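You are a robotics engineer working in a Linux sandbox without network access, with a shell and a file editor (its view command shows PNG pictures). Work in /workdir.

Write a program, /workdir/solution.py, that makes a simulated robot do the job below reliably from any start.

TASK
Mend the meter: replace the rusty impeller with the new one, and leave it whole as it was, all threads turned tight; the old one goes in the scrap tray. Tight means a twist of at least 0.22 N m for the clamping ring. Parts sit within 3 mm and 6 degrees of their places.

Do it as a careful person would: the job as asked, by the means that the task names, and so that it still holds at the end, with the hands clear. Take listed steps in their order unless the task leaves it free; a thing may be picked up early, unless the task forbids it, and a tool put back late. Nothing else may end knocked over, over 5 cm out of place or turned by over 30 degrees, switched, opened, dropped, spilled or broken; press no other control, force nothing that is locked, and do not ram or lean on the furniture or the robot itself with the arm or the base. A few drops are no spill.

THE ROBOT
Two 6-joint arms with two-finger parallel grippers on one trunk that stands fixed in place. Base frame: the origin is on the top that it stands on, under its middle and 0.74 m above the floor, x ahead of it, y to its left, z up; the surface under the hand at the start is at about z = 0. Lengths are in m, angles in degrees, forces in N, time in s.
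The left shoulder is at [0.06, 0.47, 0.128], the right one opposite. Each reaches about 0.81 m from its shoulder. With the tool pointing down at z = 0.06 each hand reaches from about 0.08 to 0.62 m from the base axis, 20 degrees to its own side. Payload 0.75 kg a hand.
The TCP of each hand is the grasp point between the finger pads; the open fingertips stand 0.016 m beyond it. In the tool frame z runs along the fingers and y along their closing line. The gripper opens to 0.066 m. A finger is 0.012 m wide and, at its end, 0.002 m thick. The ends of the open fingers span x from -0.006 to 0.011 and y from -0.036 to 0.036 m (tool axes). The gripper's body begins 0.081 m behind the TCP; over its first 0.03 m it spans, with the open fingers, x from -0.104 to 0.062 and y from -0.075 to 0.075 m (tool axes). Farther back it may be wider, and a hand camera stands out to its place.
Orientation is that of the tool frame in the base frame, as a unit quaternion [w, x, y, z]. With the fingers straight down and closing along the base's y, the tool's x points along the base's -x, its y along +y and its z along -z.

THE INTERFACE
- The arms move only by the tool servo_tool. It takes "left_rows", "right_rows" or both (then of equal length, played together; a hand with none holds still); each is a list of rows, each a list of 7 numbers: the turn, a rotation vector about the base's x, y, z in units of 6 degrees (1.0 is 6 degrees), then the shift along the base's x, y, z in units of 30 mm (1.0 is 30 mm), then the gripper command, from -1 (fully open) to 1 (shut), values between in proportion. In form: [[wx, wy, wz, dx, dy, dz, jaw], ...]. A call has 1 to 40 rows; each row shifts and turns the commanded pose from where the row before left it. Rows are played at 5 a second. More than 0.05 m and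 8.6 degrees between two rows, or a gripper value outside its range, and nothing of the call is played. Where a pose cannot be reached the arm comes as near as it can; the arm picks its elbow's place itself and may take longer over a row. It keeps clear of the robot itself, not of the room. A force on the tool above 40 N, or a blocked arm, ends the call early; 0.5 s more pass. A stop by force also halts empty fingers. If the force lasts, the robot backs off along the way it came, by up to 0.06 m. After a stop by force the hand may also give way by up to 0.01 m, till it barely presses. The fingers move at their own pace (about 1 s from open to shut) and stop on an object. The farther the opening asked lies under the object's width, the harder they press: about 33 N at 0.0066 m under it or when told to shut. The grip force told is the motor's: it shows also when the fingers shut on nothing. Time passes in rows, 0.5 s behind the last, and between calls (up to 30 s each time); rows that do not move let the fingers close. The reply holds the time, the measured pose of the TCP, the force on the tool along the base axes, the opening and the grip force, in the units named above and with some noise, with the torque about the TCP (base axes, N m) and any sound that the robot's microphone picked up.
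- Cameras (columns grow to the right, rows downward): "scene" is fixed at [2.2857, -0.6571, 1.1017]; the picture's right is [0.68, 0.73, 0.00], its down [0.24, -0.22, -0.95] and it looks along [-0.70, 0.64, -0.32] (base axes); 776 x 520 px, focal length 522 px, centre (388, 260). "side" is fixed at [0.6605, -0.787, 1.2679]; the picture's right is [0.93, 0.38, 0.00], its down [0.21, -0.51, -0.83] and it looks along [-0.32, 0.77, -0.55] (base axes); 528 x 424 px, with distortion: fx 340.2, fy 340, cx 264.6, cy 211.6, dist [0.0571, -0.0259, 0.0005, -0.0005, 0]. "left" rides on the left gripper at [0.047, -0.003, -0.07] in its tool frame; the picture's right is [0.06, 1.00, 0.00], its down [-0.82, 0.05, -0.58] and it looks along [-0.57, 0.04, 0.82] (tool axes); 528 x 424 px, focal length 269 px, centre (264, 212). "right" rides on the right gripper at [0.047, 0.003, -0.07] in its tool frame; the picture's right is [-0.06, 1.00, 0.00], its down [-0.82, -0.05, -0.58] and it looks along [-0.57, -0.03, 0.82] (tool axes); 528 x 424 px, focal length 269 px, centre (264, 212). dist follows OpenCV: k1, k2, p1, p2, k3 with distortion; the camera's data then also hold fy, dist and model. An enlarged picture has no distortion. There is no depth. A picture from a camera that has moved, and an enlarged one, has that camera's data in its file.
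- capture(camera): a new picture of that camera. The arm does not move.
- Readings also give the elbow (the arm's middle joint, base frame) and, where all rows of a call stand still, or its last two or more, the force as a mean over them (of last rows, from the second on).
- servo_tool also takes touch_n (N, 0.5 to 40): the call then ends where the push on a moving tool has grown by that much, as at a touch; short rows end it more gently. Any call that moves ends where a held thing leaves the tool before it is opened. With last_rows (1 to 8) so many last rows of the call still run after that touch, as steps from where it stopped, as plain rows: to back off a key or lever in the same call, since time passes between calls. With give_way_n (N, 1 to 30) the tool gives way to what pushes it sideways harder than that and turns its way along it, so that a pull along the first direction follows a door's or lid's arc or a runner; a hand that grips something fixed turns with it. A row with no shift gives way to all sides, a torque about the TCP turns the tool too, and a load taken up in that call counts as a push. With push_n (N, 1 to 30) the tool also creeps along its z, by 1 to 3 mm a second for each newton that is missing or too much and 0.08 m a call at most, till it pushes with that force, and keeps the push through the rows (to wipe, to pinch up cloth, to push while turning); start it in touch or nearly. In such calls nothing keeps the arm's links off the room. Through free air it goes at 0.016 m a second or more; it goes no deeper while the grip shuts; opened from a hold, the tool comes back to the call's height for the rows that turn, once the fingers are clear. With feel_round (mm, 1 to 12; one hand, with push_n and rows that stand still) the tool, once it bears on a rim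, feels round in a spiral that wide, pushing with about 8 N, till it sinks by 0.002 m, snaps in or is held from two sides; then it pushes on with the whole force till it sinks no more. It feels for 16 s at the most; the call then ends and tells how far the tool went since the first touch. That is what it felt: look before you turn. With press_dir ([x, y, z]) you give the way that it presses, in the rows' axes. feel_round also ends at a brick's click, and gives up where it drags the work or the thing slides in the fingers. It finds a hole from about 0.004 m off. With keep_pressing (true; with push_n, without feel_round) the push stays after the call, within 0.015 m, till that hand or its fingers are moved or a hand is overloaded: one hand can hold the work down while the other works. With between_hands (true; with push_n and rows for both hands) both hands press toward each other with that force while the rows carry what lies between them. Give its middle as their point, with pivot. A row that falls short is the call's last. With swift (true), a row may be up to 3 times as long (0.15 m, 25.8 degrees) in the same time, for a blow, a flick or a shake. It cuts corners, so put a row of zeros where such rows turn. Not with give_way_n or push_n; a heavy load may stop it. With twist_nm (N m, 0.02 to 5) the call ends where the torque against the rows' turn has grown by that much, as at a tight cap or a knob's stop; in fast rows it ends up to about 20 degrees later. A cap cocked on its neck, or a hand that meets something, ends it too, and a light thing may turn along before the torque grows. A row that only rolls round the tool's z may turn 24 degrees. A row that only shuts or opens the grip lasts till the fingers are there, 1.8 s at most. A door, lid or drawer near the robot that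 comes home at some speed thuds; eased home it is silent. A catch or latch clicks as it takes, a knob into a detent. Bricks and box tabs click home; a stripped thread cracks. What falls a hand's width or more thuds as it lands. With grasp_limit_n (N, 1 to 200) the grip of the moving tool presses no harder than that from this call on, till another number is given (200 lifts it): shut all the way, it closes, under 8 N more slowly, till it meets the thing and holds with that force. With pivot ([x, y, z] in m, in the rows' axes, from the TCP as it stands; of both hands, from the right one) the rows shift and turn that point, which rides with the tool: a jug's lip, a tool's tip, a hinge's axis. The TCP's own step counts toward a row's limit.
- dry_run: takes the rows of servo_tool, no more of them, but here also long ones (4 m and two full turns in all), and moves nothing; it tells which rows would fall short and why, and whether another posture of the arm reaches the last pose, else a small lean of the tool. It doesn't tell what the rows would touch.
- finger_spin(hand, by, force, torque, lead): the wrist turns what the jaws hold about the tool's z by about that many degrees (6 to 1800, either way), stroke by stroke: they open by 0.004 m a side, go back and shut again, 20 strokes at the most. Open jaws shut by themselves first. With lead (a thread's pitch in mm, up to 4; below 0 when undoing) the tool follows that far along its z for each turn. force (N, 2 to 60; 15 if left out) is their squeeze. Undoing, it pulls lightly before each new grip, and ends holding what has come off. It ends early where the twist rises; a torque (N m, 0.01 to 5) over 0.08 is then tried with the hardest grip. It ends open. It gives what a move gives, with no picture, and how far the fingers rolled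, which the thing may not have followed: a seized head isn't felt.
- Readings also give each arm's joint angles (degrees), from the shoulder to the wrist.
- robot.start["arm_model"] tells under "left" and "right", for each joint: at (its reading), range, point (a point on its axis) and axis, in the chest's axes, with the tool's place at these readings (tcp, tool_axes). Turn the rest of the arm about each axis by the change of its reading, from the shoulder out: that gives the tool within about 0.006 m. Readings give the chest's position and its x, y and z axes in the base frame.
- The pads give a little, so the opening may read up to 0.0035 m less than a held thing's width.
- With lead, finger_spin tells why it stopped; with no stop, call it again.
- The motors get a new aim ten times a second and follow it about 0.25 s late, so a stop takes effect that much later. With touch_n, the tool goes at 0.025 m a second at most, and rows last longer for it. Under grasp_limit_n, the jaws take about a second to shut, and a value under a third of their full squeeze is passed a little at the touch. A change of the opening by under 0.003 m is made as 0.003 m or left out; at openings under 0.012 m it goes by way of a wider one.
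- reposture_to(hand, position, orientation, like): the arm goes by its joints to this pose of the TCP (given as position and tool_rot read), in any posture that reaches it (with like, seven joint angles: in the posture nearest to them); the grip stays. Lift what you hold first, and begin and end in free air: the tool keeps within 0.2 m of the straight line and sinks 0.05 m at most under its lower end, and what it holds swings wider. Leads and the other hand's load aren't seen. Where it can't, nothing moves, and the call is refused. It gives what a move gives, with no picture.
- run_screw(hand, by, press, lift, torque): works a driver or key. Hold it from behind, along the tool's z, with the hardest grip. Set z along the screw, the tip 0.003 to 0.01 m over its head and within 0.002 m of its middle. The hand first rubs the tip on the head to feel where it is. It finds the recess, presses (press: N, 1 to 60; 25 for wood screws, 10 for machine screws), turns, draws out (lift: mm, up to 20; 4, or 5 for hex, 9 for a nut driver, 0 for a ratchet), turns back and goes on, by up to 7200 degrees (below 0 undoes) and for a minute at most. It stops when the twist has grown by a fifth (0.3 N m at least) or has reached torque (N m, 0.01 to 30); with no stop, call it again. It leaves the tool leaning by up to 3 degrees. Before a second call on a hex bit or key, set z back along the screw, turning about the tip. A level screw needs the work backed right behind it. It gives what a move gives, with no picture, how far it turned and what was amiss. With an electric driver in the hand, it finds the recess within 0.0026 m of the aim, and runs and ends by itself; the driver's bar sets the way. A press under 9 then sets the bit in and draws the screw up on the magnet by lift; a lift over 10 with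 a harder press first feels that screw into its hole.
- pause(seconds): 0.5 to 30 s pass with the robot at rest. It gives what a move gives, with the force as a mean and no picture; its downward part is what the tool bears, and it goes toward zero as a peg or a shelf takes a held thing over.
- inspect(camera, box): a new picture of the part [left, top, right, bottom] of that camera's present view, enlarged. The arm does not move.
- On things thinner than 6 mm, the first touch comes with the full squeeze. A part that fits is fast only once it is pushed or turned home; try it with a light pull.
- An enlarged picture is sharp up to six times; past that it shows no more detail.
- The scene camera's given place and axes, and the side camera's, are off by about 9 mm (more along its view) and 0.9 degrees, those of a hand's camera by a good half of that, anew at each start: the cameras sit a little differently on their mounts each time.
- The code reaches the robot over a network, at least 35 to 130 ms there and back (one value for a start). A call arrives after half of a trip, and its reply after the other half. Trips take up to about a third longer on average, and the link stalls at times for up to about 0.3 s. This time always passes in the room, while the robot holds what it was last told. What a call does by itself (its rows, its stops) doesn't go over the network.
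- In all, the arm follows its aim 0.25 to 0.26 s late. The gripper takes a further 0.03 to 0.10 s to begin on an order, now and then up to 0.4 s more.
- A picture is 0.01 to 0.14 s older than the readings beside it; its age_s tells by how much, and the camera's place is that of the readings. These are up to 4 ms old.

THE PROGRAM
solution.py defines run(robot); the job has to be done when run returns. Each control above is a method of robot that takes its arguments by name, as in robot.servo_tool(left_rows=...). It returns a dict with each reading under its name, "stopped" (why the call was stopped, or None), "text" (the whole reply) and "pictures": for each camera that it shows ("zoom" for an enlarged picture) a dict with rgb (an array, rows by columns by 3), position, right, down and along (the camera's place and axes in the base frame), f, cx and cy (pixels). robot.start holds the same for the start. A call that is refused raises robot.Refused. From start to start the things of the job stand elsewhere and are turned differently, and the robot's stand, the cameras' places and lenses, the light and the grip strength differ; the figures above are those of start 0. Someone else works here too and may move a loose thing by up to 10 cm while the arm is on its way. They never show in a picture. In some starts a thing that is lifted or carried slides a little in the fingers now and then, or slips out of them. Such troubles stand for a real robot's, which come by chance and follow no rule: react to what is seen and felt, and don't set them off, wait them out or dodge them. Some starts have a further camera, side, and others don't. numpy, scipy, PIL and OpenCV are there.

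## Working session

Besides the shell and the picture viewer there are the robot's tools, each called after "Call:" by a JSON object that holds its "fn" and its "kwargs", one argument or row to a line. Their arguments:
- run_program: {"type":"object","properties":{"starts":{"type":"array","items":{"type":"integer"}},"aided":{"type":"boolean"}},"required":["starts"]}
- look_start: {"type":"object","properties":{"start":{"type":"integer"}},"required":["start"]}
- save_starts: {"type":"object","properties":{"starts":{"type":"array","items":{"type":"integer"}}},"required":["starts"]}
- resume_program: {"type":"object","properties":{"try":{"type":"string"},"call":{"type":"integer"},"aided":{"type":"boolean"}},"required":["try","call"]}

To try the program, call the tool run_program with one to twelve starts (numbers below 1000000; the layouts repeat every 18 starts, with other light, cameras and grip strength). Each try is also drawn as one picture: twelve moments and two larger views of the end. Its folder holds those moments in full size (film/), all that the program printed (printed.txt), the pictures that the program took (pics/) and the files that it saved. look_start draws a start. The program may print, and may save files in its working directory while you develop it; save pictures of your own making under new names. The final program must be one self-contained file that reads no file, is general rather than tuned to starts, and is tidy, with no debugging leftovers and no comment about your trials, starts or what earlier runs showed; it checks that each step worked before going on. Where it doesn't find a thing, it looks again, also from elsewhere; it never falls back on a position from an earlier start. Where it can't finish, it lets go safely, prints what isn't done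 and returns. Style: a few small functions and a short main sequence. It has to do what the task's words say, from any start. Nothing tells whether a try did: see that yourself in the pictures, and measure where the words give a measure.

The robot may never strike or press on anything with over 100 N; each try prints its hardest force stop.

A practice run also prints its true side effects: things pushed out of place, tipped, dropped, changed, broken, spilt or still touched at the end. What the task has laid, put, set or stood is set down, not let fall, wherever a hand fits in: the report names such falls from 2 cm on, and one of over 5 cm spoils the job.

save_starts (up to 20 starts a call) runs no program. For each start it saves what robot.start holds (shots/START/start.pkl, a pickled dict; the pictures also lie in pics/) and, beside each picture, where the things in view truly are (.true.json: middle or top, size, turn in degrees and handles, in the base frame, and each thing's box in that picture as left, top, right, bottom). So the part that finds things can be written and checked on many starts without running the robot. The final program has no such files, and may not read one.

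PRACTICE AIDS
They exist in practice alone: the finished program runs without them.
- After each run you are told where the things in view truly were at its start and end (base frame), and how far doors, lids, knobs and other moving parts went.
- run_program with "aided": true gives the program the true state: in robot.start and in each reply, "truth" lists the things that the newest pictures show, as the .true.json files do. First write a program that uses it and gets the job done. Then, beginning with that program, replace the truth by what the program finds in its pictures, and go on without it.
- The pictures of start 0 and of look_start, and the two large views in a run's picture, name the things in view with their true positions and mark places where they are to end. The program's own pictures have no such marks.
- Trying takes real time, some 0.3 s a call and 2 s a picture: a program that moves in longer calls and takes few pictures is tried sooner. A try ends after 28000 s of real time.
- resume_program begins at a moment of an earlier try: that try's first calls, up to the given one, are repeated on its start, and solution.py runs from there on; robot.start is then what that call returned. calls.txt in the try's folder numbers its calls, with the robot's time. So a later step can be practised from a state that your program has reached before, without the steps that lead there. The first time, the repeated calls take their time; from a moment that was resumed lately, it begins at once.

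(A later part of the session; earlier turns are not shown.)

View /workdir/my/t.png

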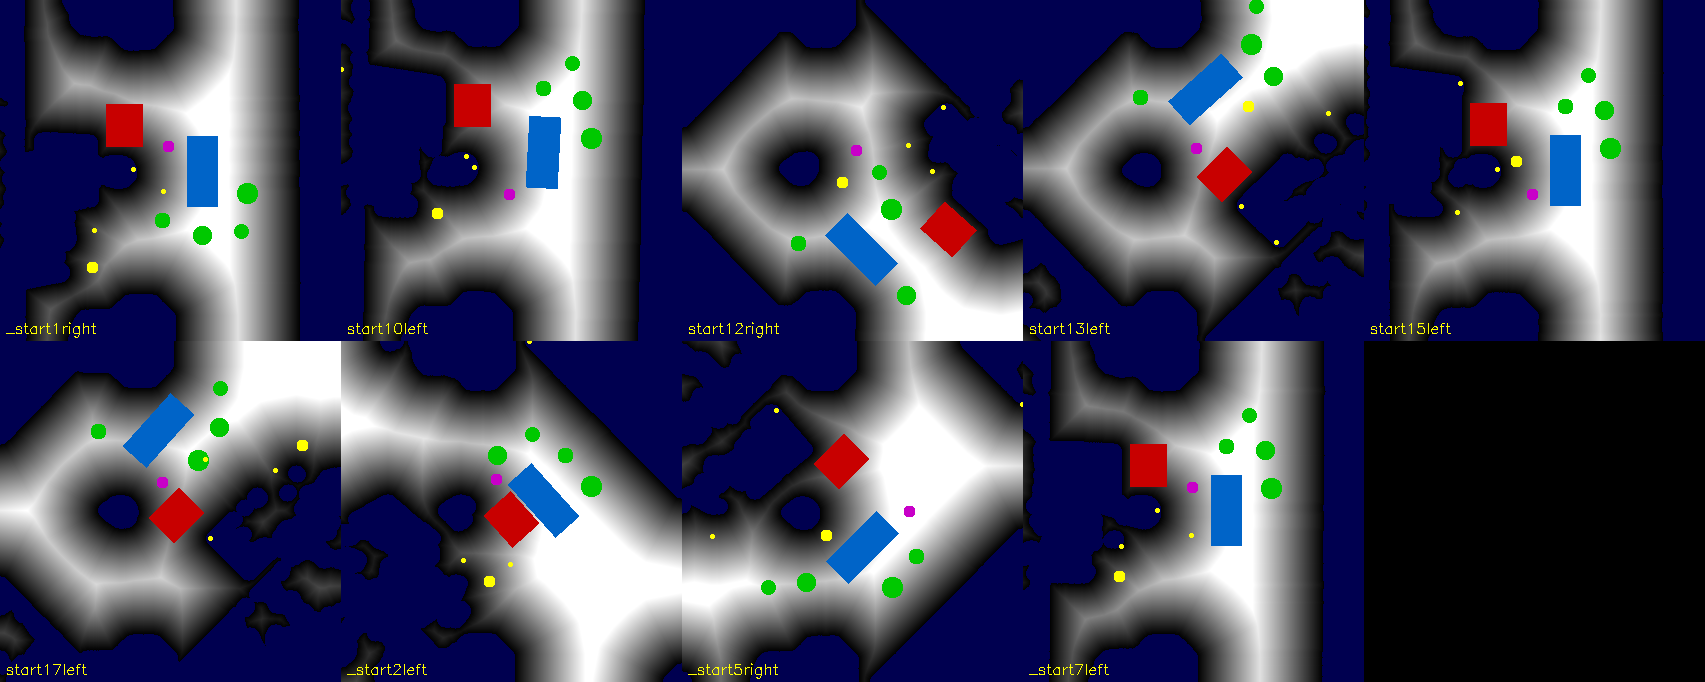

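```bash
cd /workdir; wc -l src/*.py; cat src/10_geometry.py src/20_view.py src/25_fingers.py src/30_bench.py
```

```text
   96 src/10_geometry.py
   57 src/20_view.py
   54 src/25_fingers.py
  160 src/30_bench.py
  137 src/35_parts.py
  234 src/40_arm.py
  210 src/50_survey.py
  948 total
"""Mend the water meter: swap its rusty impeller for the new one.

The hand cameras are calibrated on the fingers and located on the grain of the
bench, which tells where each hand truly is. The meter is taken apart onto free
bench, the impellers are swapped, and the parts go back in reverse order.
Lengths are in metres and angles in radians unless a name says otherwise.
"""
from collections import namedtuple

import cv2
import numpy as np
from scipy.optimize import least_squares
from scipy.spatial.transform import Rotation

MM = 0.001
DEG = np.pi / 180
UP = np.array([0.0, 0.0, 1.0])


class Trouble(Exception):
    """A step that did not work out."""


class Mishap(Trouble):
    """A grip or a move that went wrong and is worth another try."""


# ------------------------------------------------------------------ geometry

def turn(vector):
    return Rotation.from_rotvec(vector).as_matrix()


def turn_vector(matrix):
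    return Rotation.from_matrix(matrix).as_rotvec()


def wrap(angle):
    return (angle + np.pi) % (2 * np.pi) - np.pi


def norm(vector):
    return np.linalg.norm(vector, axis=-1)


class Pose(namedtuple("Pose", "p R")):
    """A place and the axes there; `a @ b` is b, given in a, seen from outside."""

    def __matmul__(self, other):
        return Pose(self.p + self.R @ other.p, self.R @ other.R)

    def inverse(self):
        return Pose(-self.R.T @ self.p, self.R.T)

    def place(self, points):
        return self.p + np.asarray(points) @ self.R.T

    def nudged(self, step):
        return Pose(self.p + step[:3], turn(step[3:]) @ self.R)

    def step_to(self, other):
        return np.r_[other.p - self.p, turn_vector(other.R @ self.R.T)]

    def raised(self, height):
        return Pose(self.p + height * UP, self.R)

    @property
    def yaw(self):
        return np.arctan2(-self.R[0, 1], self.R[1, 1])

    @property
    def tilt(self):
        return np.arcsin(norm(self.R[:2, 2]))


def upright(xy, z=0.0, yaw=0.0):
    return Pose(np.array([xy[0], xy[1], z]), turn(yaw * UP))


def pointing_down(xy, z, yaw):
    return upright(xy, z, yaw) @ Pose(np.zeros(3), np.diag([-1.0, 1.0, -1.0]))


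def heading(yaw):
    return np.array([np.cos(yaw), np.sin(yaw), 0.0])


def apart(one, other):
    """The level distance between two places, or arrays of them."""
    return norm(np.asarray(one)[..., :2] - np.asarray(other)[..., :2])


def circle(radius, z, count=48):
    angles = np.arange(count) * 2 * np.pi / count
    return np.c_[radius * np.cos(angles), radius * np.sin(angles), np.full(count, z)]


# ------------------------------------------------------------------ pictures

class View:
    """A picture and the pose of the camera that took it."""

    def __init__(self, picture, pose=None):
        self.rgb = picture["rgb"]
        self.f = picture["f"]
        self.centre = np.array([picture["cx"], picture["cy"]]) - 0.5
        axes = np.array([picture["right"], picture["down"], picture["along"]]).T
        self.told = Pose(np.array(picture["position"]), Rotation.from_matrix(axes).as_matrix())
        self.pose = pose or self.told
        self.clear = np.ones(self.rgb.shape[:2], np.uint8)

    def pixels(self, points, pose=None):
        pose = pose or self.pose
        local = (points - pose.p) @ pose.R
        return local[..., :2] / np.maximum(local[..., 2:], 1e-4) * self.f + self.centre

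    def on_plane(self, pixels, z, pose=None):
        pose = pose or self.pose
        pixels = np.atleast_2d(pixels)
        rays = np.c_[(pixels - self.centre) / self.f, np.ones(len(pixels))] @ pose.R.T
        return pose.p + rays * ((z - pose.p[2]) / rays[:, 2:])

    def sample(self, image, points):
        """The image at a grid of 3-D points; zero outside the picture."""
        pixels = np.clip(self.pixels(points), -99, 9999).astype(np.float32)
        return cv2.remap(image, pixels[..., 0], pixels[..., 1], cv2.INTER_LINEAR)

    def edges(self, image, pixels, normals, reach, signed=False):
        """The strongest edge within reach along each normal: its offset and strength."""
        offsets = np.arange(-reach, reach + 0.01, 0.25)
        spots = pixels[:, None] + offsets[:, None] * normals[:, None]
        spots = spots.astype(np.float32)
        slope = np.gradient(cv2.remap(image, spots[..., 0], spots[..., 1], cv2.INTER_CUBIC), 0.25, axis=1)
        slope = slope if signed else norm(slope)
        best = slope.argmax(axis=1)
        inside = (best > 0) & (best < len(offsets) - 1)
        return offsets[best], slope.max(axis=1) * inside


def grid(centre, half, step, z=0.0):
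    """Points of a level square; rows run along y and columns along x."""
    ticks = np.arange(-half, half + step / 2, step)
    x, y = np.meshgrid(centre[0] + ticks, centre[1] + ticks)
    return np.stack([x, y, np.full_like(x, z)], axis=-1)


def blur(image, sigma):
    return cv2.GaussianBlur(image.astype(np.float32), (0, 0), sigma)


def disc(radius):
    return cv2.getStructuringElement(cv2.MORPH_ELLIPSE, (2 * radius + 1,) * 2)


# ------------------------------------------------ the fingers in their camera

FULL_OPENING = 0.066
FINGER_OUTLINE = np.array([[13.2, 12.2, -10.0], [8.35, 0.03, 15.6], [-1.5, -0.27, 15.0], [-23.5, 5.8, -45.0]]) * MM


def finger_points(points, side, opening):
    return (points + [0, opening / 2, 0]) * [1, side, 1]


def calibrate_mount(views, mount):
    """The camera's pose in the tool frame, from the outline of the open fingers."""
    view = views[0]
    image = blur(np.percentile([each.rgb.mean(axis=2) for each in views], 80, axis=0), 0.7)
    lines = [(side, finger_points(FINGER_OUTLINE[i:i + 2], side, FULL_OPENING)) for side in (-1, 1) for i in range(3)]

    def across(side, ends):
        along = (ends[1] - ends[0]) / norm(ends[1] - ends[0])
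        return side * np.array([-along[1], along[0]])

    def misfit(step, found):
        errors = [step / np.repeat([20 * MM, 2 * DEG], 3)]
        for (side, line), spots in zip(lines, found):
            ends = view.pixels(line, mount.nudged(step))
            errors.append((spots - ends[0]) @ across(side, ends))
        return np.concatenate(errors)

    step = np.zeros(6)
    for reach in (45, 35, 25, 15, 8, 4, 3):
        found = []
        for side, line in lines:
            ends = view.pixels(line, mount.nudged(step))
            spots = np.linspace(*ends, 24)[4:-4]
            spots = spots[(abs(spots - view.centre) < view.centre - 12).all(axis=1)]
            normals = np.tile(across(side, ends), (len(spots), 1))
            offsets, strength = view.edges(image, spots, normals, reach, signed=True)
            found.append((spots + offsets[:, None] * normals)[strength > 5])
        fit = least_squares(misfit, step, args=(found,), loss="cauchy", f_scale=reach / 6, x_scale=0.01)
        step = fit.x
    if len(fit.fun) < 50 or np.median(abs(fit.fun)) > 0.5:
        raise Trouble("a hand camera does not show its fingers clearly")
    return mount.nudged(step)


def finger_shadow(view, mount, opening):
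    """A mask of where the fingers and their carriages stand in the picture."""
    mask = np.zeros(view.rgb.shape[:2], np.uint8)
    carriage = np.array([[-40, 10, -62], [18, 120, -55], [26, 120, -36], [24, 16, -36]]) * MM
    for side in (-1, 1):
        outline = view.pixels(finger_points(np.vstack([FINGER_OUTLINE, carriage]), side, opening), mount)
        cv2.fillPoly(mask, [outline.round().astype(np.int32)], 1)
    return cv2.dilate(mask, disc(3))


# ----------------------------------------------------- the bench and its grain

WOOD_TINT = np.array([0.18, -0.33])
BOLTS = np.array([[x, y, 13.7] for x in (-97.5, 97.5) for y in (-37.85, 37.85)]) * MM


def tint_of(rgb):
    """Log brightness, and the log ratios of red and of blue to green."""
    logs = np.log(blur(rgb, 0.8) + 4)
    return logs[..., 1], logs[..., [0, 2]] - logs[..., 1:2]


def wood_tint(views):
    """The commonest tint of what lies bright and close under a camera."""
    tints = []
    for view in views:
        light, tint = (part[:130:4, ::4] for part in tint_of(view.rgb))
        tints.append(tint[light > np.median(light) - 0.1])
    tints = np.vstack(tints)
    counts, red, blue = np.histogram2d(*tints.T, bins=80, range=[[-0.8, 1.2], [-1.3, 0.7]])
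    i, j = np.unravel_index(blur(counts, 1).argmax(), counts.shape)
    return tints[norm(tints - [red[i:i + 2].mean(), blue[j:j + 2].mean()]) < 0.08].mean(axis=0)


def balance(view, wood):
    """Give the view brightness and tint relative to the wood, and a mask of the wood."""
    light, tint = tint_of(view.rgb)
    alike = (norm(tint - wood) < 0.1) & (light > np.log(60))
    level = np.median(light[alike]) if alike.sum() > 2000 else np.log(165)
    view.light, view.tint = light - level, tint - wood + WOOD_TINT
    glare = (view.rgb[..., 0] > 248) & (view.tint[..., 1] < -0.13) & (view.tint[..., 1] > -0.45)
    view.wood = (((norm(tint - wood) < 0.14) | glare) & (view.light > -0.6)).astype(np.uint8)


def grain_features(view):
    """Spots in the grain, as pixels and descriptors, found in a view from straight above."""
    height = view.pose.p[2]
    middle = view.on_plane(view.centre - [0, 20], 0.0)[0]
    points = grid(middle, 1.15 * height, height / 280)
    wood = cv2.erode(cv2.morphologyEx(view.wood & view.clear, cv2.MORPH_OPEN, disc(4)), disc(3))
    mask = view.sample(wood.astype(np.float32), points).round()
    grey = np.log(view.sample(view.rgb.mean(axis=2, dtype=np.float32), points) + 4)
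    detail = (grey - blur(grey * mask, 8) / (blur(mask, 8) + 1e-3)) * mask
    image = np.clip(128 + 1300 * detail, 0, 255).astype(np.uint8)
    finder = cv2.SIFT_create(1500, 3, 0.02, 10, 1.6, True)
    spots, descriptors = finder.detectAndCompute(image, cv2.erode(mask.astype(np.uint8), disc(4)))
    if len(spots) < 12:
        return None
    places = points[0, 0] + np.c_[[spot.pt for spot in spots], np.zeros(len(spots))] * height / 280
    return view.pixels(places), descriptors


def match_grain(one, other, slack):
    """Pixels of the same spots in two views, or None."""
    (pixels, descriptors), (other_pixels, other_descriptors) = one.grain, other.grain
    pairs = cv2.BFMatcher().knnMatch(descriptors, other_descriptors, k=2)
    pairs = np.array([(a.queryIdx, a.trainIdx) for a, b in pairs if a.distance < 0.8 * b.distance], int)
    if len(pairs) < 12:
        return None
    here, there = pixels[pairs[:, 0]], other_pixels[pairs[:, 1]]
    close = norm(one.on_plane(here, 0.0) - other.on_plane(there, 0.0)) < slack
    here, there = here[close], there[close]
    if len(here) < 12:
        return None
    agree = cv2.findHomography(here, there, cv2.RANSAC, 1.2)[1]
    if agree is None or agree.sum() < 12:
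        return None
    chosen = np.flatnonzero(agree)
    chosen = chosen[::1 + len(chosen) // 100]
    return here[chosen], there[chosen]


def find_bolts(view, meter, slack):
    """The bolts of the meter's base plate that show clearly, and their pixels."""
    found = []
    for bolt in BOLTS:
        place = meter.place(bolt)
        points = grid(place, slack + 8 * MM, 0.25 * MM, place[2])
        seen = view.sample(view.clear.astype(np.float32), points) > 0.99
        grey = view.sample(view.rgb.mean(axis=2, dtype=np.float32), points)
        relief = cv2.morphologyEx(grey, cv2.MORPH_TOPHAT, np.ones((45, 45)))
        inner = np.where(norm(points - place) < slack, blur(relief, 8), 0)
        row, column = np.unravel_index(inner.argmax(), inner.shape)
        away = norm(points - points[row, column])
        head, around = away < 2.5 * MM, (away > 5.5 * MM) & (away < 7.5 * MM)
        bright, dark = np.median(grey[head]), np.median(grey[around])
        if not seen[away < 7.5 * MM].all() or bright < 1.5 * dark + 10:
            continue
        blob = grey > (bright + dark) / 2
        if blob[around].mean() < 0.03 and 30 < blob[away < 5.5 * MM].sum() / 16 < 75:
            found.append((bolt, view.pixels(points[blob & (away < 5.5 * MM)].mean(axis=0))))
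    return found


def adjust(free, factors, rounds=8):
    """Move the poses of the free things till the factors, (things, misfit), agree."""
    slots = {id(thing): slice(6 * i, 6 * i + 6) for i, thing in enumerate(free)}
    for step in range(rounds):
        normal, slope = np.zeros((6 * len(free),) * 2), np.zeros(6 * len(free))
        for things, misfit, robust in factors:
            poses = [thing.pose for thing in things]
            error = misfit(*poses)
            weights = 1 / (1 + (error / max(0.5, 8 / 2 ** step)) ** 2) / 0.3 ** 2 if robust else 1
            moving = [(i, slots[id(thing)]) for i, thing in enumerate(things) if id(thing) in slots]
            rates = [np.array([misfit(*poses[:i], poses[i].nudged(nudge), *poses[i + 1:]) - error
                               for nudge in 1e-6 * np.eye(6)]) / 1e-6 for i, _ in moving]
            for (_, rows), rate in zip(moving, rates):
                slope[rows] += (rate * weights) @ error
                for (_, columns), other in zip(moving, rates):
                    normal[rows, columns] += (rate * weights) @ other.T
        change = np.linalg.solve(normal, -slope)
        for thing in free:
            thing.pose = thing.pose.nudged(change[slots[id(thing)]])
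    return np.linalg.inv(normal)


def near(thing, sigmas):
    """A factor that holds a thing near its present pose."""
    start = thing.pose
    return [thing], lambda pose: start.step_to(pose) / sigmas, False


def grain_factor(one, other, here, there):
    return [one, other], lambda a, b: (other.pixels(one.on_plane(here, 0.0, a), b) - there).ravel(), True


def bolt_factor(view, meter, bolt, pixel):
    return [view, meter], lambda camera, pose: view.pixels(pose.place(bolt), camera) - pixel, True


class Bench:
    """The located views of the bench, and the pose of the meter on it."""

    def __init__(self):
        self.views = []
        self.pose = None

    def link(self, view, slack, count=5):
        """Keep a view; return grain factors between it and the earlier views most like it."""
        def unlike(other):
            spots = [each.on_plane(each.centre - [0, 110], 0.0)[0] for each in (view, other)]
            return apart(*spots) + 0.7 * abs(view.pose.p[2] - other.pose.p[2])

        factors = []
        view.grain = grain_features(view)
        for other in sorted(self.views, key=unlike)[:3 * count] if view.grain else []:
            match = match_grain(view, other, slack)
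            if match:
                factors.append(grain_factor(view, other, *match))
            if len(factors) == count:
                break
        if view.grain and (factors or not self.views):
            self.views.append(view)
        for old in self.views[:-24]:
            old.rgb = old.light = old.tint = old.wood = old.clear = None
        return factors

    def bolt_factors(self, view, slack):
        return [bolt_factor(view, self, *found) for found in find_bolts(view, self.pose, slack)] if self.pose else []
```

```bash
cd /workdir; cat src/35_parts.py src/40_arm.py
```

```text
# ------------------------------------------------------------------ the parts

COLOURS = {
    "blue": lambda light, red, blue: (red < -0.12) & (blue > 0.22),
    "red": lambda light, red, blue: (red > 0.8) & (blue > -0.4),
    "white": lambda light, red, blue: (abs(red) < 0.1) & (abs(blue) < 0.15) & (light > -0.45),
    "slate": lambda light, red, blue: (abs(red) < 0.12) & (blue > -0.08) & (blue < 0.25) & (light < -0.15),
    "brass": lambda light, red, blue: blue < -0.17 - 2.3 * abs(red),
    "rust": lambda light, red, blue: (red > 0.33) & (red < 0.8) & (blue > -0.2 - 1.1 * red) & (light < -0.25),
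}


def coloured(view, colour):
    return COLOURS[colour](view.light, view.tint[..., 0], view.tint[..., 1]).astype(np.float32)


def rim(radius, z, count=40):
    """Short strokes, as pairs of points, round a circle."""
    points = circle(radius, z, count)
    return np.stack([points, points + np.cross(UP, points) / radius], axis=1)


def vanes(radius, top, thickness):
    """Short strokes along the upper and outer edges of seven vanes."""
    one = [[[r, side * thickness / 2, top], [r + 1, side * thickness / 2, top]]
           for r in np.linspace(7, radius - 1, 4) for side in (-1, 1)]
    one += [[[radius, -0.5, top], [radius, 0.5, top]]] * 2
    return np.vstack([np.array(one) @ turn(k * 2 * np.pi / 7 * UP).T for k in range(7)])


class Part:
    """A round part. Its own origin is the point on its axis where the TCP grips it.

    Sizes are given in mm over the part's foot: `drums` (radius, bottom, top) fill
    it out, `edges` show in pictures, and the circle `face` has its colour.
    """

    def __init__(self, name, colour, drums, edges, face, grip, seat, opening):
        self.name, self.colour = name, colour
        self.drums = (np.array(drums) - [0, grip, grip]) * MM
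        self.edges = (np.vstack(edges) - grip * UP) * MM
        self.face = (circle(*face, 24) - grip * UP) * MM
        self.width = 2 * self.drums[-1, 0]
        self.grip, self.seat, self.opening = grip * MM, (seat + grip) * MM, opening * MM
        self.vaned = "impeller" in name
        self.pose = self.dial = None

    def shows(self, points, eye):
        """Which of the part's own points its drums leave in sight of an eye."""
        seen = np.ones(len(points), bool)
        for radius, bottom, top in self.drums:
            for z in np.linspace(bottom, top, 6):
                share = (z - points[:, 2:]) / (eye[2] - points[:, 2:])
                seen &= (share[:, 0] < 0.004) | (norm((points + share * (eye - points))[:, :2]) > radius - 0.1 * MM)
        return seen


def make_parts():
    def impeller(name, colour):
        edges = [rim(5.5, 50, 28), rim(5.9, 43, 16), vanes(17.8, 15.5, 1.6)]
        return Part(name, colour, [(4, 16, 34), (5.5, 34, 50)], edges, (3, 50), 52, 28, 32)

    hood_edges = [rim(27.4, 54), rim(20.6, 54), rim(32.1, 28), rim(32.3, 0)]
    register_edges = [rim(22.6, 26, 60), rim(23.8, 0, 60)]
    ring_edges = [rim(28, 16, 60), rim(16, 16), rim(28.8, 0, 60)]
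    plate_edges = [rim(10.2, 28), rim(21.9, 8, 60), rim(21.9, 0, 60)]
    return [Part("hood", "blue", [(32.1, 0, 28), (27.4, 28, 54)], hood_edges, (24, 54), 50, 50, 66),
            Part("register", "white", [(23.6, 0, 25)], register_edges, (20.5, 26), 23, 74, 66),
            Part("ring", "brass", [(28.5, 0, 15)], ring_edges, (22, 16), 19, 58, 66),
            Part("plate", "slate", [(21.9, 0, 8), (11, 8, 27)], plate_edges, (7, 28), 32, 56, 44),
            impeller("rusty impeller", "rust"), impeller("new impeller", "white")]


def slopes(view, sigma):
    """The products of the picture's slopes across and down, summed over its colours."""
    logs = np.log(blur(view.rgb, sigma) + 12) * sigma
    down, across = np.gradient(logs, axis=(0, 1))
    return np.dstack([(across * across).sum(axis=2), (across * down).sum(axis=2), (down * down).sum(axis=2)])


def likeness(view, part, guess, steps, images):
    """How well the picture shows the part at each of many steps from a pose: edges, colour."""
    spins = Rotation.from_rotvec(steps[:, 3:] * [1, 1, 0]) * Rotation.from_rotvec(steps[:, 3:] * UP)
    axes = guess.R @ spins.as_matrix()

    def placed(points):
        return guess.place(steps[:, :3])[:, None] + points @ axes.transpose(0, 2, 1)

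    edges = part.edges[part.shows(part.edges[:, 0], guess.inverse().place(view.pose.p))]
    starts = placed(edges[:, 0])
    along = view.pixels(placed(edges[:, 1])) - view.pixels(starts)
    x, y = np.moveaxis(along / (norm(along)[..., None] + 1e-9), -1, 0)
    xx, xy, yy = np.moveaxis(view.sample(images[0], starts), -1, 0)
    across = np.sqrt(abs(y * y * xx - 2 * x * y * xy + x * x * yy))
    lengthwise = np.sqrt(abs(x * x * xx + 2 * x * y * xy + y * y * yy))
    strength = (across - lengthwise) / (across + lengthwise + 0.05)
    scores = []
    for values, points in (strength, starts), (view.sample(images[1], placed(part.face)), placed(part.face)):
        clear = view.sample(view.clear, points)
        scores.append((values * clear).sum(axis=1) / np.maximum(clear.sum(axis=1), 0.3 * clear.shape[1]))
    return np.array(scores)


def fit_part(view, part, guess, shift, lean=(0, 0)):
    """The part's pose near a guess, or None if the picture does not show it there.

    It is sought within `shift` (mm) along the guess's axes and `lean` (degrees) about them.
    """
    spread = np.r_[np.array(shift) * MM, np.array(lean) * DEG, np.pi / 7 * part.vaned]
    random = np.random.default_rng(0)
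    colour = blur(coloured(view, part.colour), 1.5)
    steps, kept = random.uniform(-1, 1, (3000, 6)) * spread, np.zeros((1, 6))
    for sigma, shrink in (2.5, 0.2), (2.0, 0.12), (1.5, 0.07), (1.0, 0.04), (1.0, 0.02), (1.0, 0.01):
        steps = np.vstack([kept, steps])
        edges, face = likeness(view, part, guess, steps, (slopes(view, sigma), colour))
        order = np.argsort(0.01 * norm(steps[:, :5] / (spread[:5] + 1e-9)) ** 2 - edges - 0.3 * face)
        kept = steps[order[:int(4 + 200 * shrink)]]
        steps = kept[random.integers(len(kept), size=1200)] + random.normal(size=(1200, 6)) * spread * shrink
    part.likeness = edges[order[0]], face[order[0]]
    if edges[order[0]] < 0.25 or face[order[0]] < 0.4:
        return None
    best = kept[0]
    pose = guess @ Pose(best[:3], turn(best[3:] * [1, 1, 0]))
    return pose if part.dial is None else pose @ upright([0, 0], yaw=dial_turn(read_dial(view, pose), part.dial))


def read_dial(view, pose):
    """The print on the register's dial, ring by ring, as Fourier terms."""
    rings = np.array([circle(radius * MM, 3 * MM, 720) for radius in range(4, 18)])
    return np.fft.rfft(view.sample(view.light, pose.place(rings)))[:, 1:]


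def dial_turn(dial, first):
    agreement = np.fft.irfft(np.r_[0, (dial * first.conj()).sum(axis=0)])
    return wrap(agreement.argmax() * 2 * np.pi / len(agreement))

# ------------------------------------------------------------------- the arms

JOINTS = [0, 1, 3, 4, 5, 6]
FRICTION_LAG = np.array([0.1, 0.66, 0.58, 0.0, 0.0, 0.0]) * DEG
HAND_LENGTH = 0.2
REACH = 0.594
WRIST_RANGE = 150 * DEG
STIFFNESS = np.array([190.0, 150.0, 127.0, 20.0, 20.0, 15.0])
ERROR_SPREAD = np.r_[np.full(6, 3 * DEG), np.repeat([1.5 * MM, 0.4 * DEG, 4 * MM, 0.6 * DEG], 3)]
ERROR_NOISE = np.repeat([0.5 * MM, 0.12 * DEG], 3)


class Chain:
    """The kinematics of one arm."""

    def __init__(self, model, chest):
        self.at = np.radians(model["at"])[JOINTS]
        self.points = np.array(model["point"])[JOINTS] + chest
        self.axes = np.array(model["axis"])[JOINTS]
        self.axes /= norm(self.axes)[:, None]
        tool_axes = Rotation.from_matrix(np.transpose(model["tool_axes"])).as_matrix()
        self.tool = Pose(model["tcp"] + chest, tool_axes)
        self.shoulder = self.points[1]

    def forward(self, joints):
        """The tool's pose and its Jacobian."""
        link, axes, points = upright([0, 0]), [], []
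        for axis, point, spin in zip(self.axes, self.points, turn(self.axes * (joints - self.at)[:, None])):
            axes.append(link.R @ axis)
            points.append(link.place(point))
            link = link @ Pose(point - spin @ point, spin)
        tool = link @ self.tool
        return tool, np.vstack([np.cross(axes, tool.p - np.array(points)).T, np.transpose(axes)])

    def inverse(self, pose, joints):
        for _ in range(30):
            tool, jacobian = self.forward(joints)
            change = np.linalg.solve(jacobian, tool.step_to(pose))
            joints = joints + change / max(1, abs(change).max() / 0.5)
            if abs(change).max() < 1e-4:
                return joints
        raise Trouble("a place lies out of the arm's reach")

    def bearing(self, xy):
        return np.arctan2(xy[1] - self.shoulder[1], xy[0] - self.shoulder[0])

    def overreach(self, point):
        """How far a place lies beyond where the tool can point down; below zero within."""
        return apart(point, self.shoulder) - np.sqrt(REACH ** 2 - (point[2] + HAND_LENGTH - self.shoulder[2]) ** 2)


class Arm:
    """One arm with its gripper and camera. Its poses are true ones, not readings."""

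    def __init__(self, robot, name, bench):
        self.robot, self.name, self.bench = robot, name, bench
        self.chain = Chain(robot.start["arm_model"][name], np.array(robot.start["chest position"]))
        self.side = np.sign(self.chain.shoulder[1])
        self.friction = np.array([FRICTION_LAG, FRICTION_LAG])
        self.views, self.model, self.residue = [], np.zeros(len(ERROR_SPREAD)), np.zeros(6)
        self.jaw, self.part, self.sounds = -1.0, None, []
        self.read(robot.start)
        self.command = pointing_down(self.told.p, self.told.p[2] + 0.01, self.told.yaw)
        self.mount = self.told_mount = self.told.inverse() @ View(robot.start["pictures"][name]).told
        self.wood = WOOD_TINT

    def read(self, reply):
        w, x, y, z = reply[self.name + "_tool_rot"]
        self.told = Pose(np.array(reply[self.name + "_position"]), Rotation.from_quat([x, y, z, w]).as_matrix())
        self.joints = self.chain.inverse(self.told, np.radians(reply[self.name + "_joint angles"])[JOINTS])
        self.opening = reply[self.name + "_grip_width"]
        self.force = np.array(reply[self.name + "_force"])
        self.twist = reply[self.name + "_moment"][2]
        self.stopped = reply.get("stopped")
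        self.sounds.append(reply.get("heard") or "")

    def error_terms(self, joints):
        """How offsets of the joints, of the tool and of the arm's foot displace the tool."""
        tool, jacobian = self.chain.forward(joints)
        foot = np.eye(6)
        foot[:3, 3:] = np.cross(np.eye(3), tool.p - self.chain.shoulder).T
        return np.hstack([jacobian, np.kron(np.eye(2), tool.R), foot]) * ERROR_SPREAD

    def learn(self, views):
        """Refit the model of the readings' error, with more views that have been located."""
        self.views += views
        terms = np.vstack([view.terms / ERROR_NOISE[:, None] for view in self.views])
        errors = np.array([view.tool.step_to(view.pose @ self.mount.inverse()) for view in self.views])
        self.model = np.linalg.solve(terms.T @ terms + np.eye(len(self.model)), terms.T @ (errors / ERROR_NOISE).ravel())
        self.residue = errors[-1] - self.views[-1].terms @ self.model

    def error(self, joints):
        away = joints - self.views[-1].joints if self.views else 0
        closeness = np.exp(-norm(away / np.array([0.4, 0.4, 0.6, 0.4, 0.8, 2.0])) ** 2)
        return self.error_terms(joints) @ self.model + closeness * self.residue

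    @property
    def pose(self):
        return self.told.nudged(self.error(self.joints))

    def picture(self):
        """A picture from the hand, posed by the error model."""
        view = View(self.robot.capture(camera=self.name)["pictures"][self.name])
        view.joints, view.terms = self.joints, self.error_terms(self.joints)
        view.tool = view.told @ self.told_mount.inverse()
        self.develop(view)
        return view

    def develop(self, view):
        view.pose = view.tool.nudged(self.error(view.joints)) @ self.mount
        view.clear = 1 - finger_shadow(view, self.mount, self.opening)
        balance(view, self.wood)

    def look(self):
        """A picture from the hand, located on the bench; it tells the arm where it is."""
        view = self.picture()
        factors = self.bench.link(view, 0.03) + self.bench.bolt_factors(view, 6 * MM)
        if factors:
            adjust([view], factors + [near(view, np.repeat([4 * MM, 1.5 * DEG], 3))])
            self.learn([view])
        return view

    def joints_for(self, pose, joints):
        for _ in range(2):
            told = pose.nudged(-self.error(joints))
            back = max(self.chain.overreach(told.p), 0) * heading(self.chain.bearing(told.p))
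            joints = self.chain.inverse(Pose(told.p - back, told.R), joints)
        return joints

    def wrist(self, pose):
        """How far the wrist is rolled from its middle at a pose."""
        return wrap(pose.yaw - self.chain.bearing(pose.p))

    def path(self, target, speed):
        """Joint angles, one set a row, along a straight way that the wrist can roll."""
        start = self.pose
        rolls = [self.wrist(pose) + self.chain.bearing(pose.p) for pose in (start, target)]
        roll = (rolls[1] - rolls[0]) * UP
        lean = turn_vector(turn(-roll) @ target.R @ start.R.T)
        lean = lean * (norm(lean) > 0.4 * DEG)
        count = int(np.ceil(max(norm(target.p - start.p) / (0.2 * speed), (norm(roll) + norm(lean)) / (7 * DEG), 1)))
        path = [self.joints]
        for share in np.arange(1, count + 1) / count:
            pose = Pose(start.p + share * (target.p - start.p), turn(share * roll) @ turn(share * lean) @ start.R)
            path.append(self.joints_for(pose, path[-1]))
        return path

    def play(self, aims, **options):
        """Send joint aims as rows; the first is the aim that the arm already has."""
        sag = self.chain.inverse(self.command, self.joints) - aims[0]
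        poses = [self.command]
        for before, after in zip(aims, aims[1:]):
            count = 1 + int(norm((after - before)[:5]) / (5 * DEG))
            poses += [self.chain.forward(aim + sag)[0] for aim in np.linspace(before, after, count + 1)[1:]]
        for first in range(0, len(poses) - 1, 40):
            batch = poses[first:first + 41]
            rows = [self.row(before, after) for before, after in zip(batch, batch[1:])]
            self.read(self.robot.servo_tool(**{self.name + "_rows": rows}, **options))
            self.command = self.told if self.stopped else batch[-1]
            if self.stopped and "torque grew" in self.stopped:
                return
            if self.stopped:
                raise Mishap(f"the {self.name} hand {self.stopped}")

    def row(self, before, after):
        step = before.step_to(after)
        return [*(step[3:] / (6 * DEG)).tolist(), *(step[:3] / 0.03).tolist(), self.jaw]

    def fits_at(self, pose):
        """Whether the hand can stand at a pose without meeting the robot itself."""
        told = self.chain.forward(self.joints_for(pose, self.path(pose, 1.0)[-1]))[0]
        reply = self.robot.dry_run(**{self.name + "_rows": [self.row(self.command, told)]})
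        return "no clear posture" not in reply["text"]

    def bend(self, force):
        """How far the aims of the arm's big joints lead them while the wrist pushes with a force."""
        tool, jacobian = self.chain.forward(self.joints)
        wrench = np.r_[force, np.cross(force, HAND_LENGTH * tool.R[:, 2])]
        return jacobian.T @ wrench / STIFFNESS * (FRICTION_LAG > 0)

    @property
    def aim(self):
        return self.joints + self.bend(-self.force)

    def glide(self, target, speed=0.15):
        """One straight move, with each joint's aim leading it by the friction last felt."""
        path = self.path(target, speed)
        lag, aims = self.aim - self.joints, [self.aim]
        for before, after in zip(path, path[1:]):
            lag = np.clip(lag + 6 * (after - before), -self.friction[0], self.friction[1])
            aims.append(after + lag)
        self.play(aims)
        late_motion = self.joints - path[0] if len(path) < 4 else path[-1] - path[-3]
        for friction, way in zip(self.friction, (-1, 1)):
            felt = np.clip(way * (self.aim - self.joints), 0.25 * FRICTION_LAG, 1.8 * FRICTION_LAG)
            np.copyto(friction, felt, where=way * late_motion > 0.15 * DEG)

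    def descend(self, target):
        """Come down on a pose in ever shorter steps, each correcting the one before."""
        height = self.pose.p[2] - target.p[2]
        while height > 7 * MM:
            height /= 2
            self.glide(target.raised(height), min(2.6 * height, 0.12))
        self.glide(target, 0.02)

    def rise(self, z):
        """Go straight up to a height, slowly at first, and stand the tool upright there."""
        start = self.pose
        if z - start.p[2] > 0.03:
            self.glide(start.raised(0.02), 0.04)
        if z - start.p[2] > 4 * MM:
            self.glide(pointing_down(start.p, z, start.yaw), 0.12)

    def travel(self, target, height):
        """Go to a pose by way of a height that clears the things on the bench."""
        if apart(self.pose.p, target.p) > 0.012 or abs(wrap(target.yaw - self.pose.yaw)) > 10 * DEG:
            self.rise(height)
            self.glide(target.raised(max(height, self.pose.p[2]) - target.p[2]))
        self.glide(target, 0.12)

    def press(self, force):
        """Bear down with a force, the joints' friction included."""
        self.play(np.linspace(self.aim, self.joints + self.bend(-force * UP), 3))

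    def roll(self, angle, step=20 * DEG, **options):
        """Turn the wrist alone; above zero is anticlockwise from above."""
        count = int(np.ceil(abs(angle) / step))
        sense = np.sign(self.chain.forward(self.joints)[1][5, 5])
        self.play(np.linspace(self.aim, self.aim + sense * angle * np.eye(6)[5], count + 1), **options)

    def set_opening(self, opening):
        self.jaw = float(1 - 2 * opening / FULL_OPENING)
        self.play([self.joints] * 3)
```

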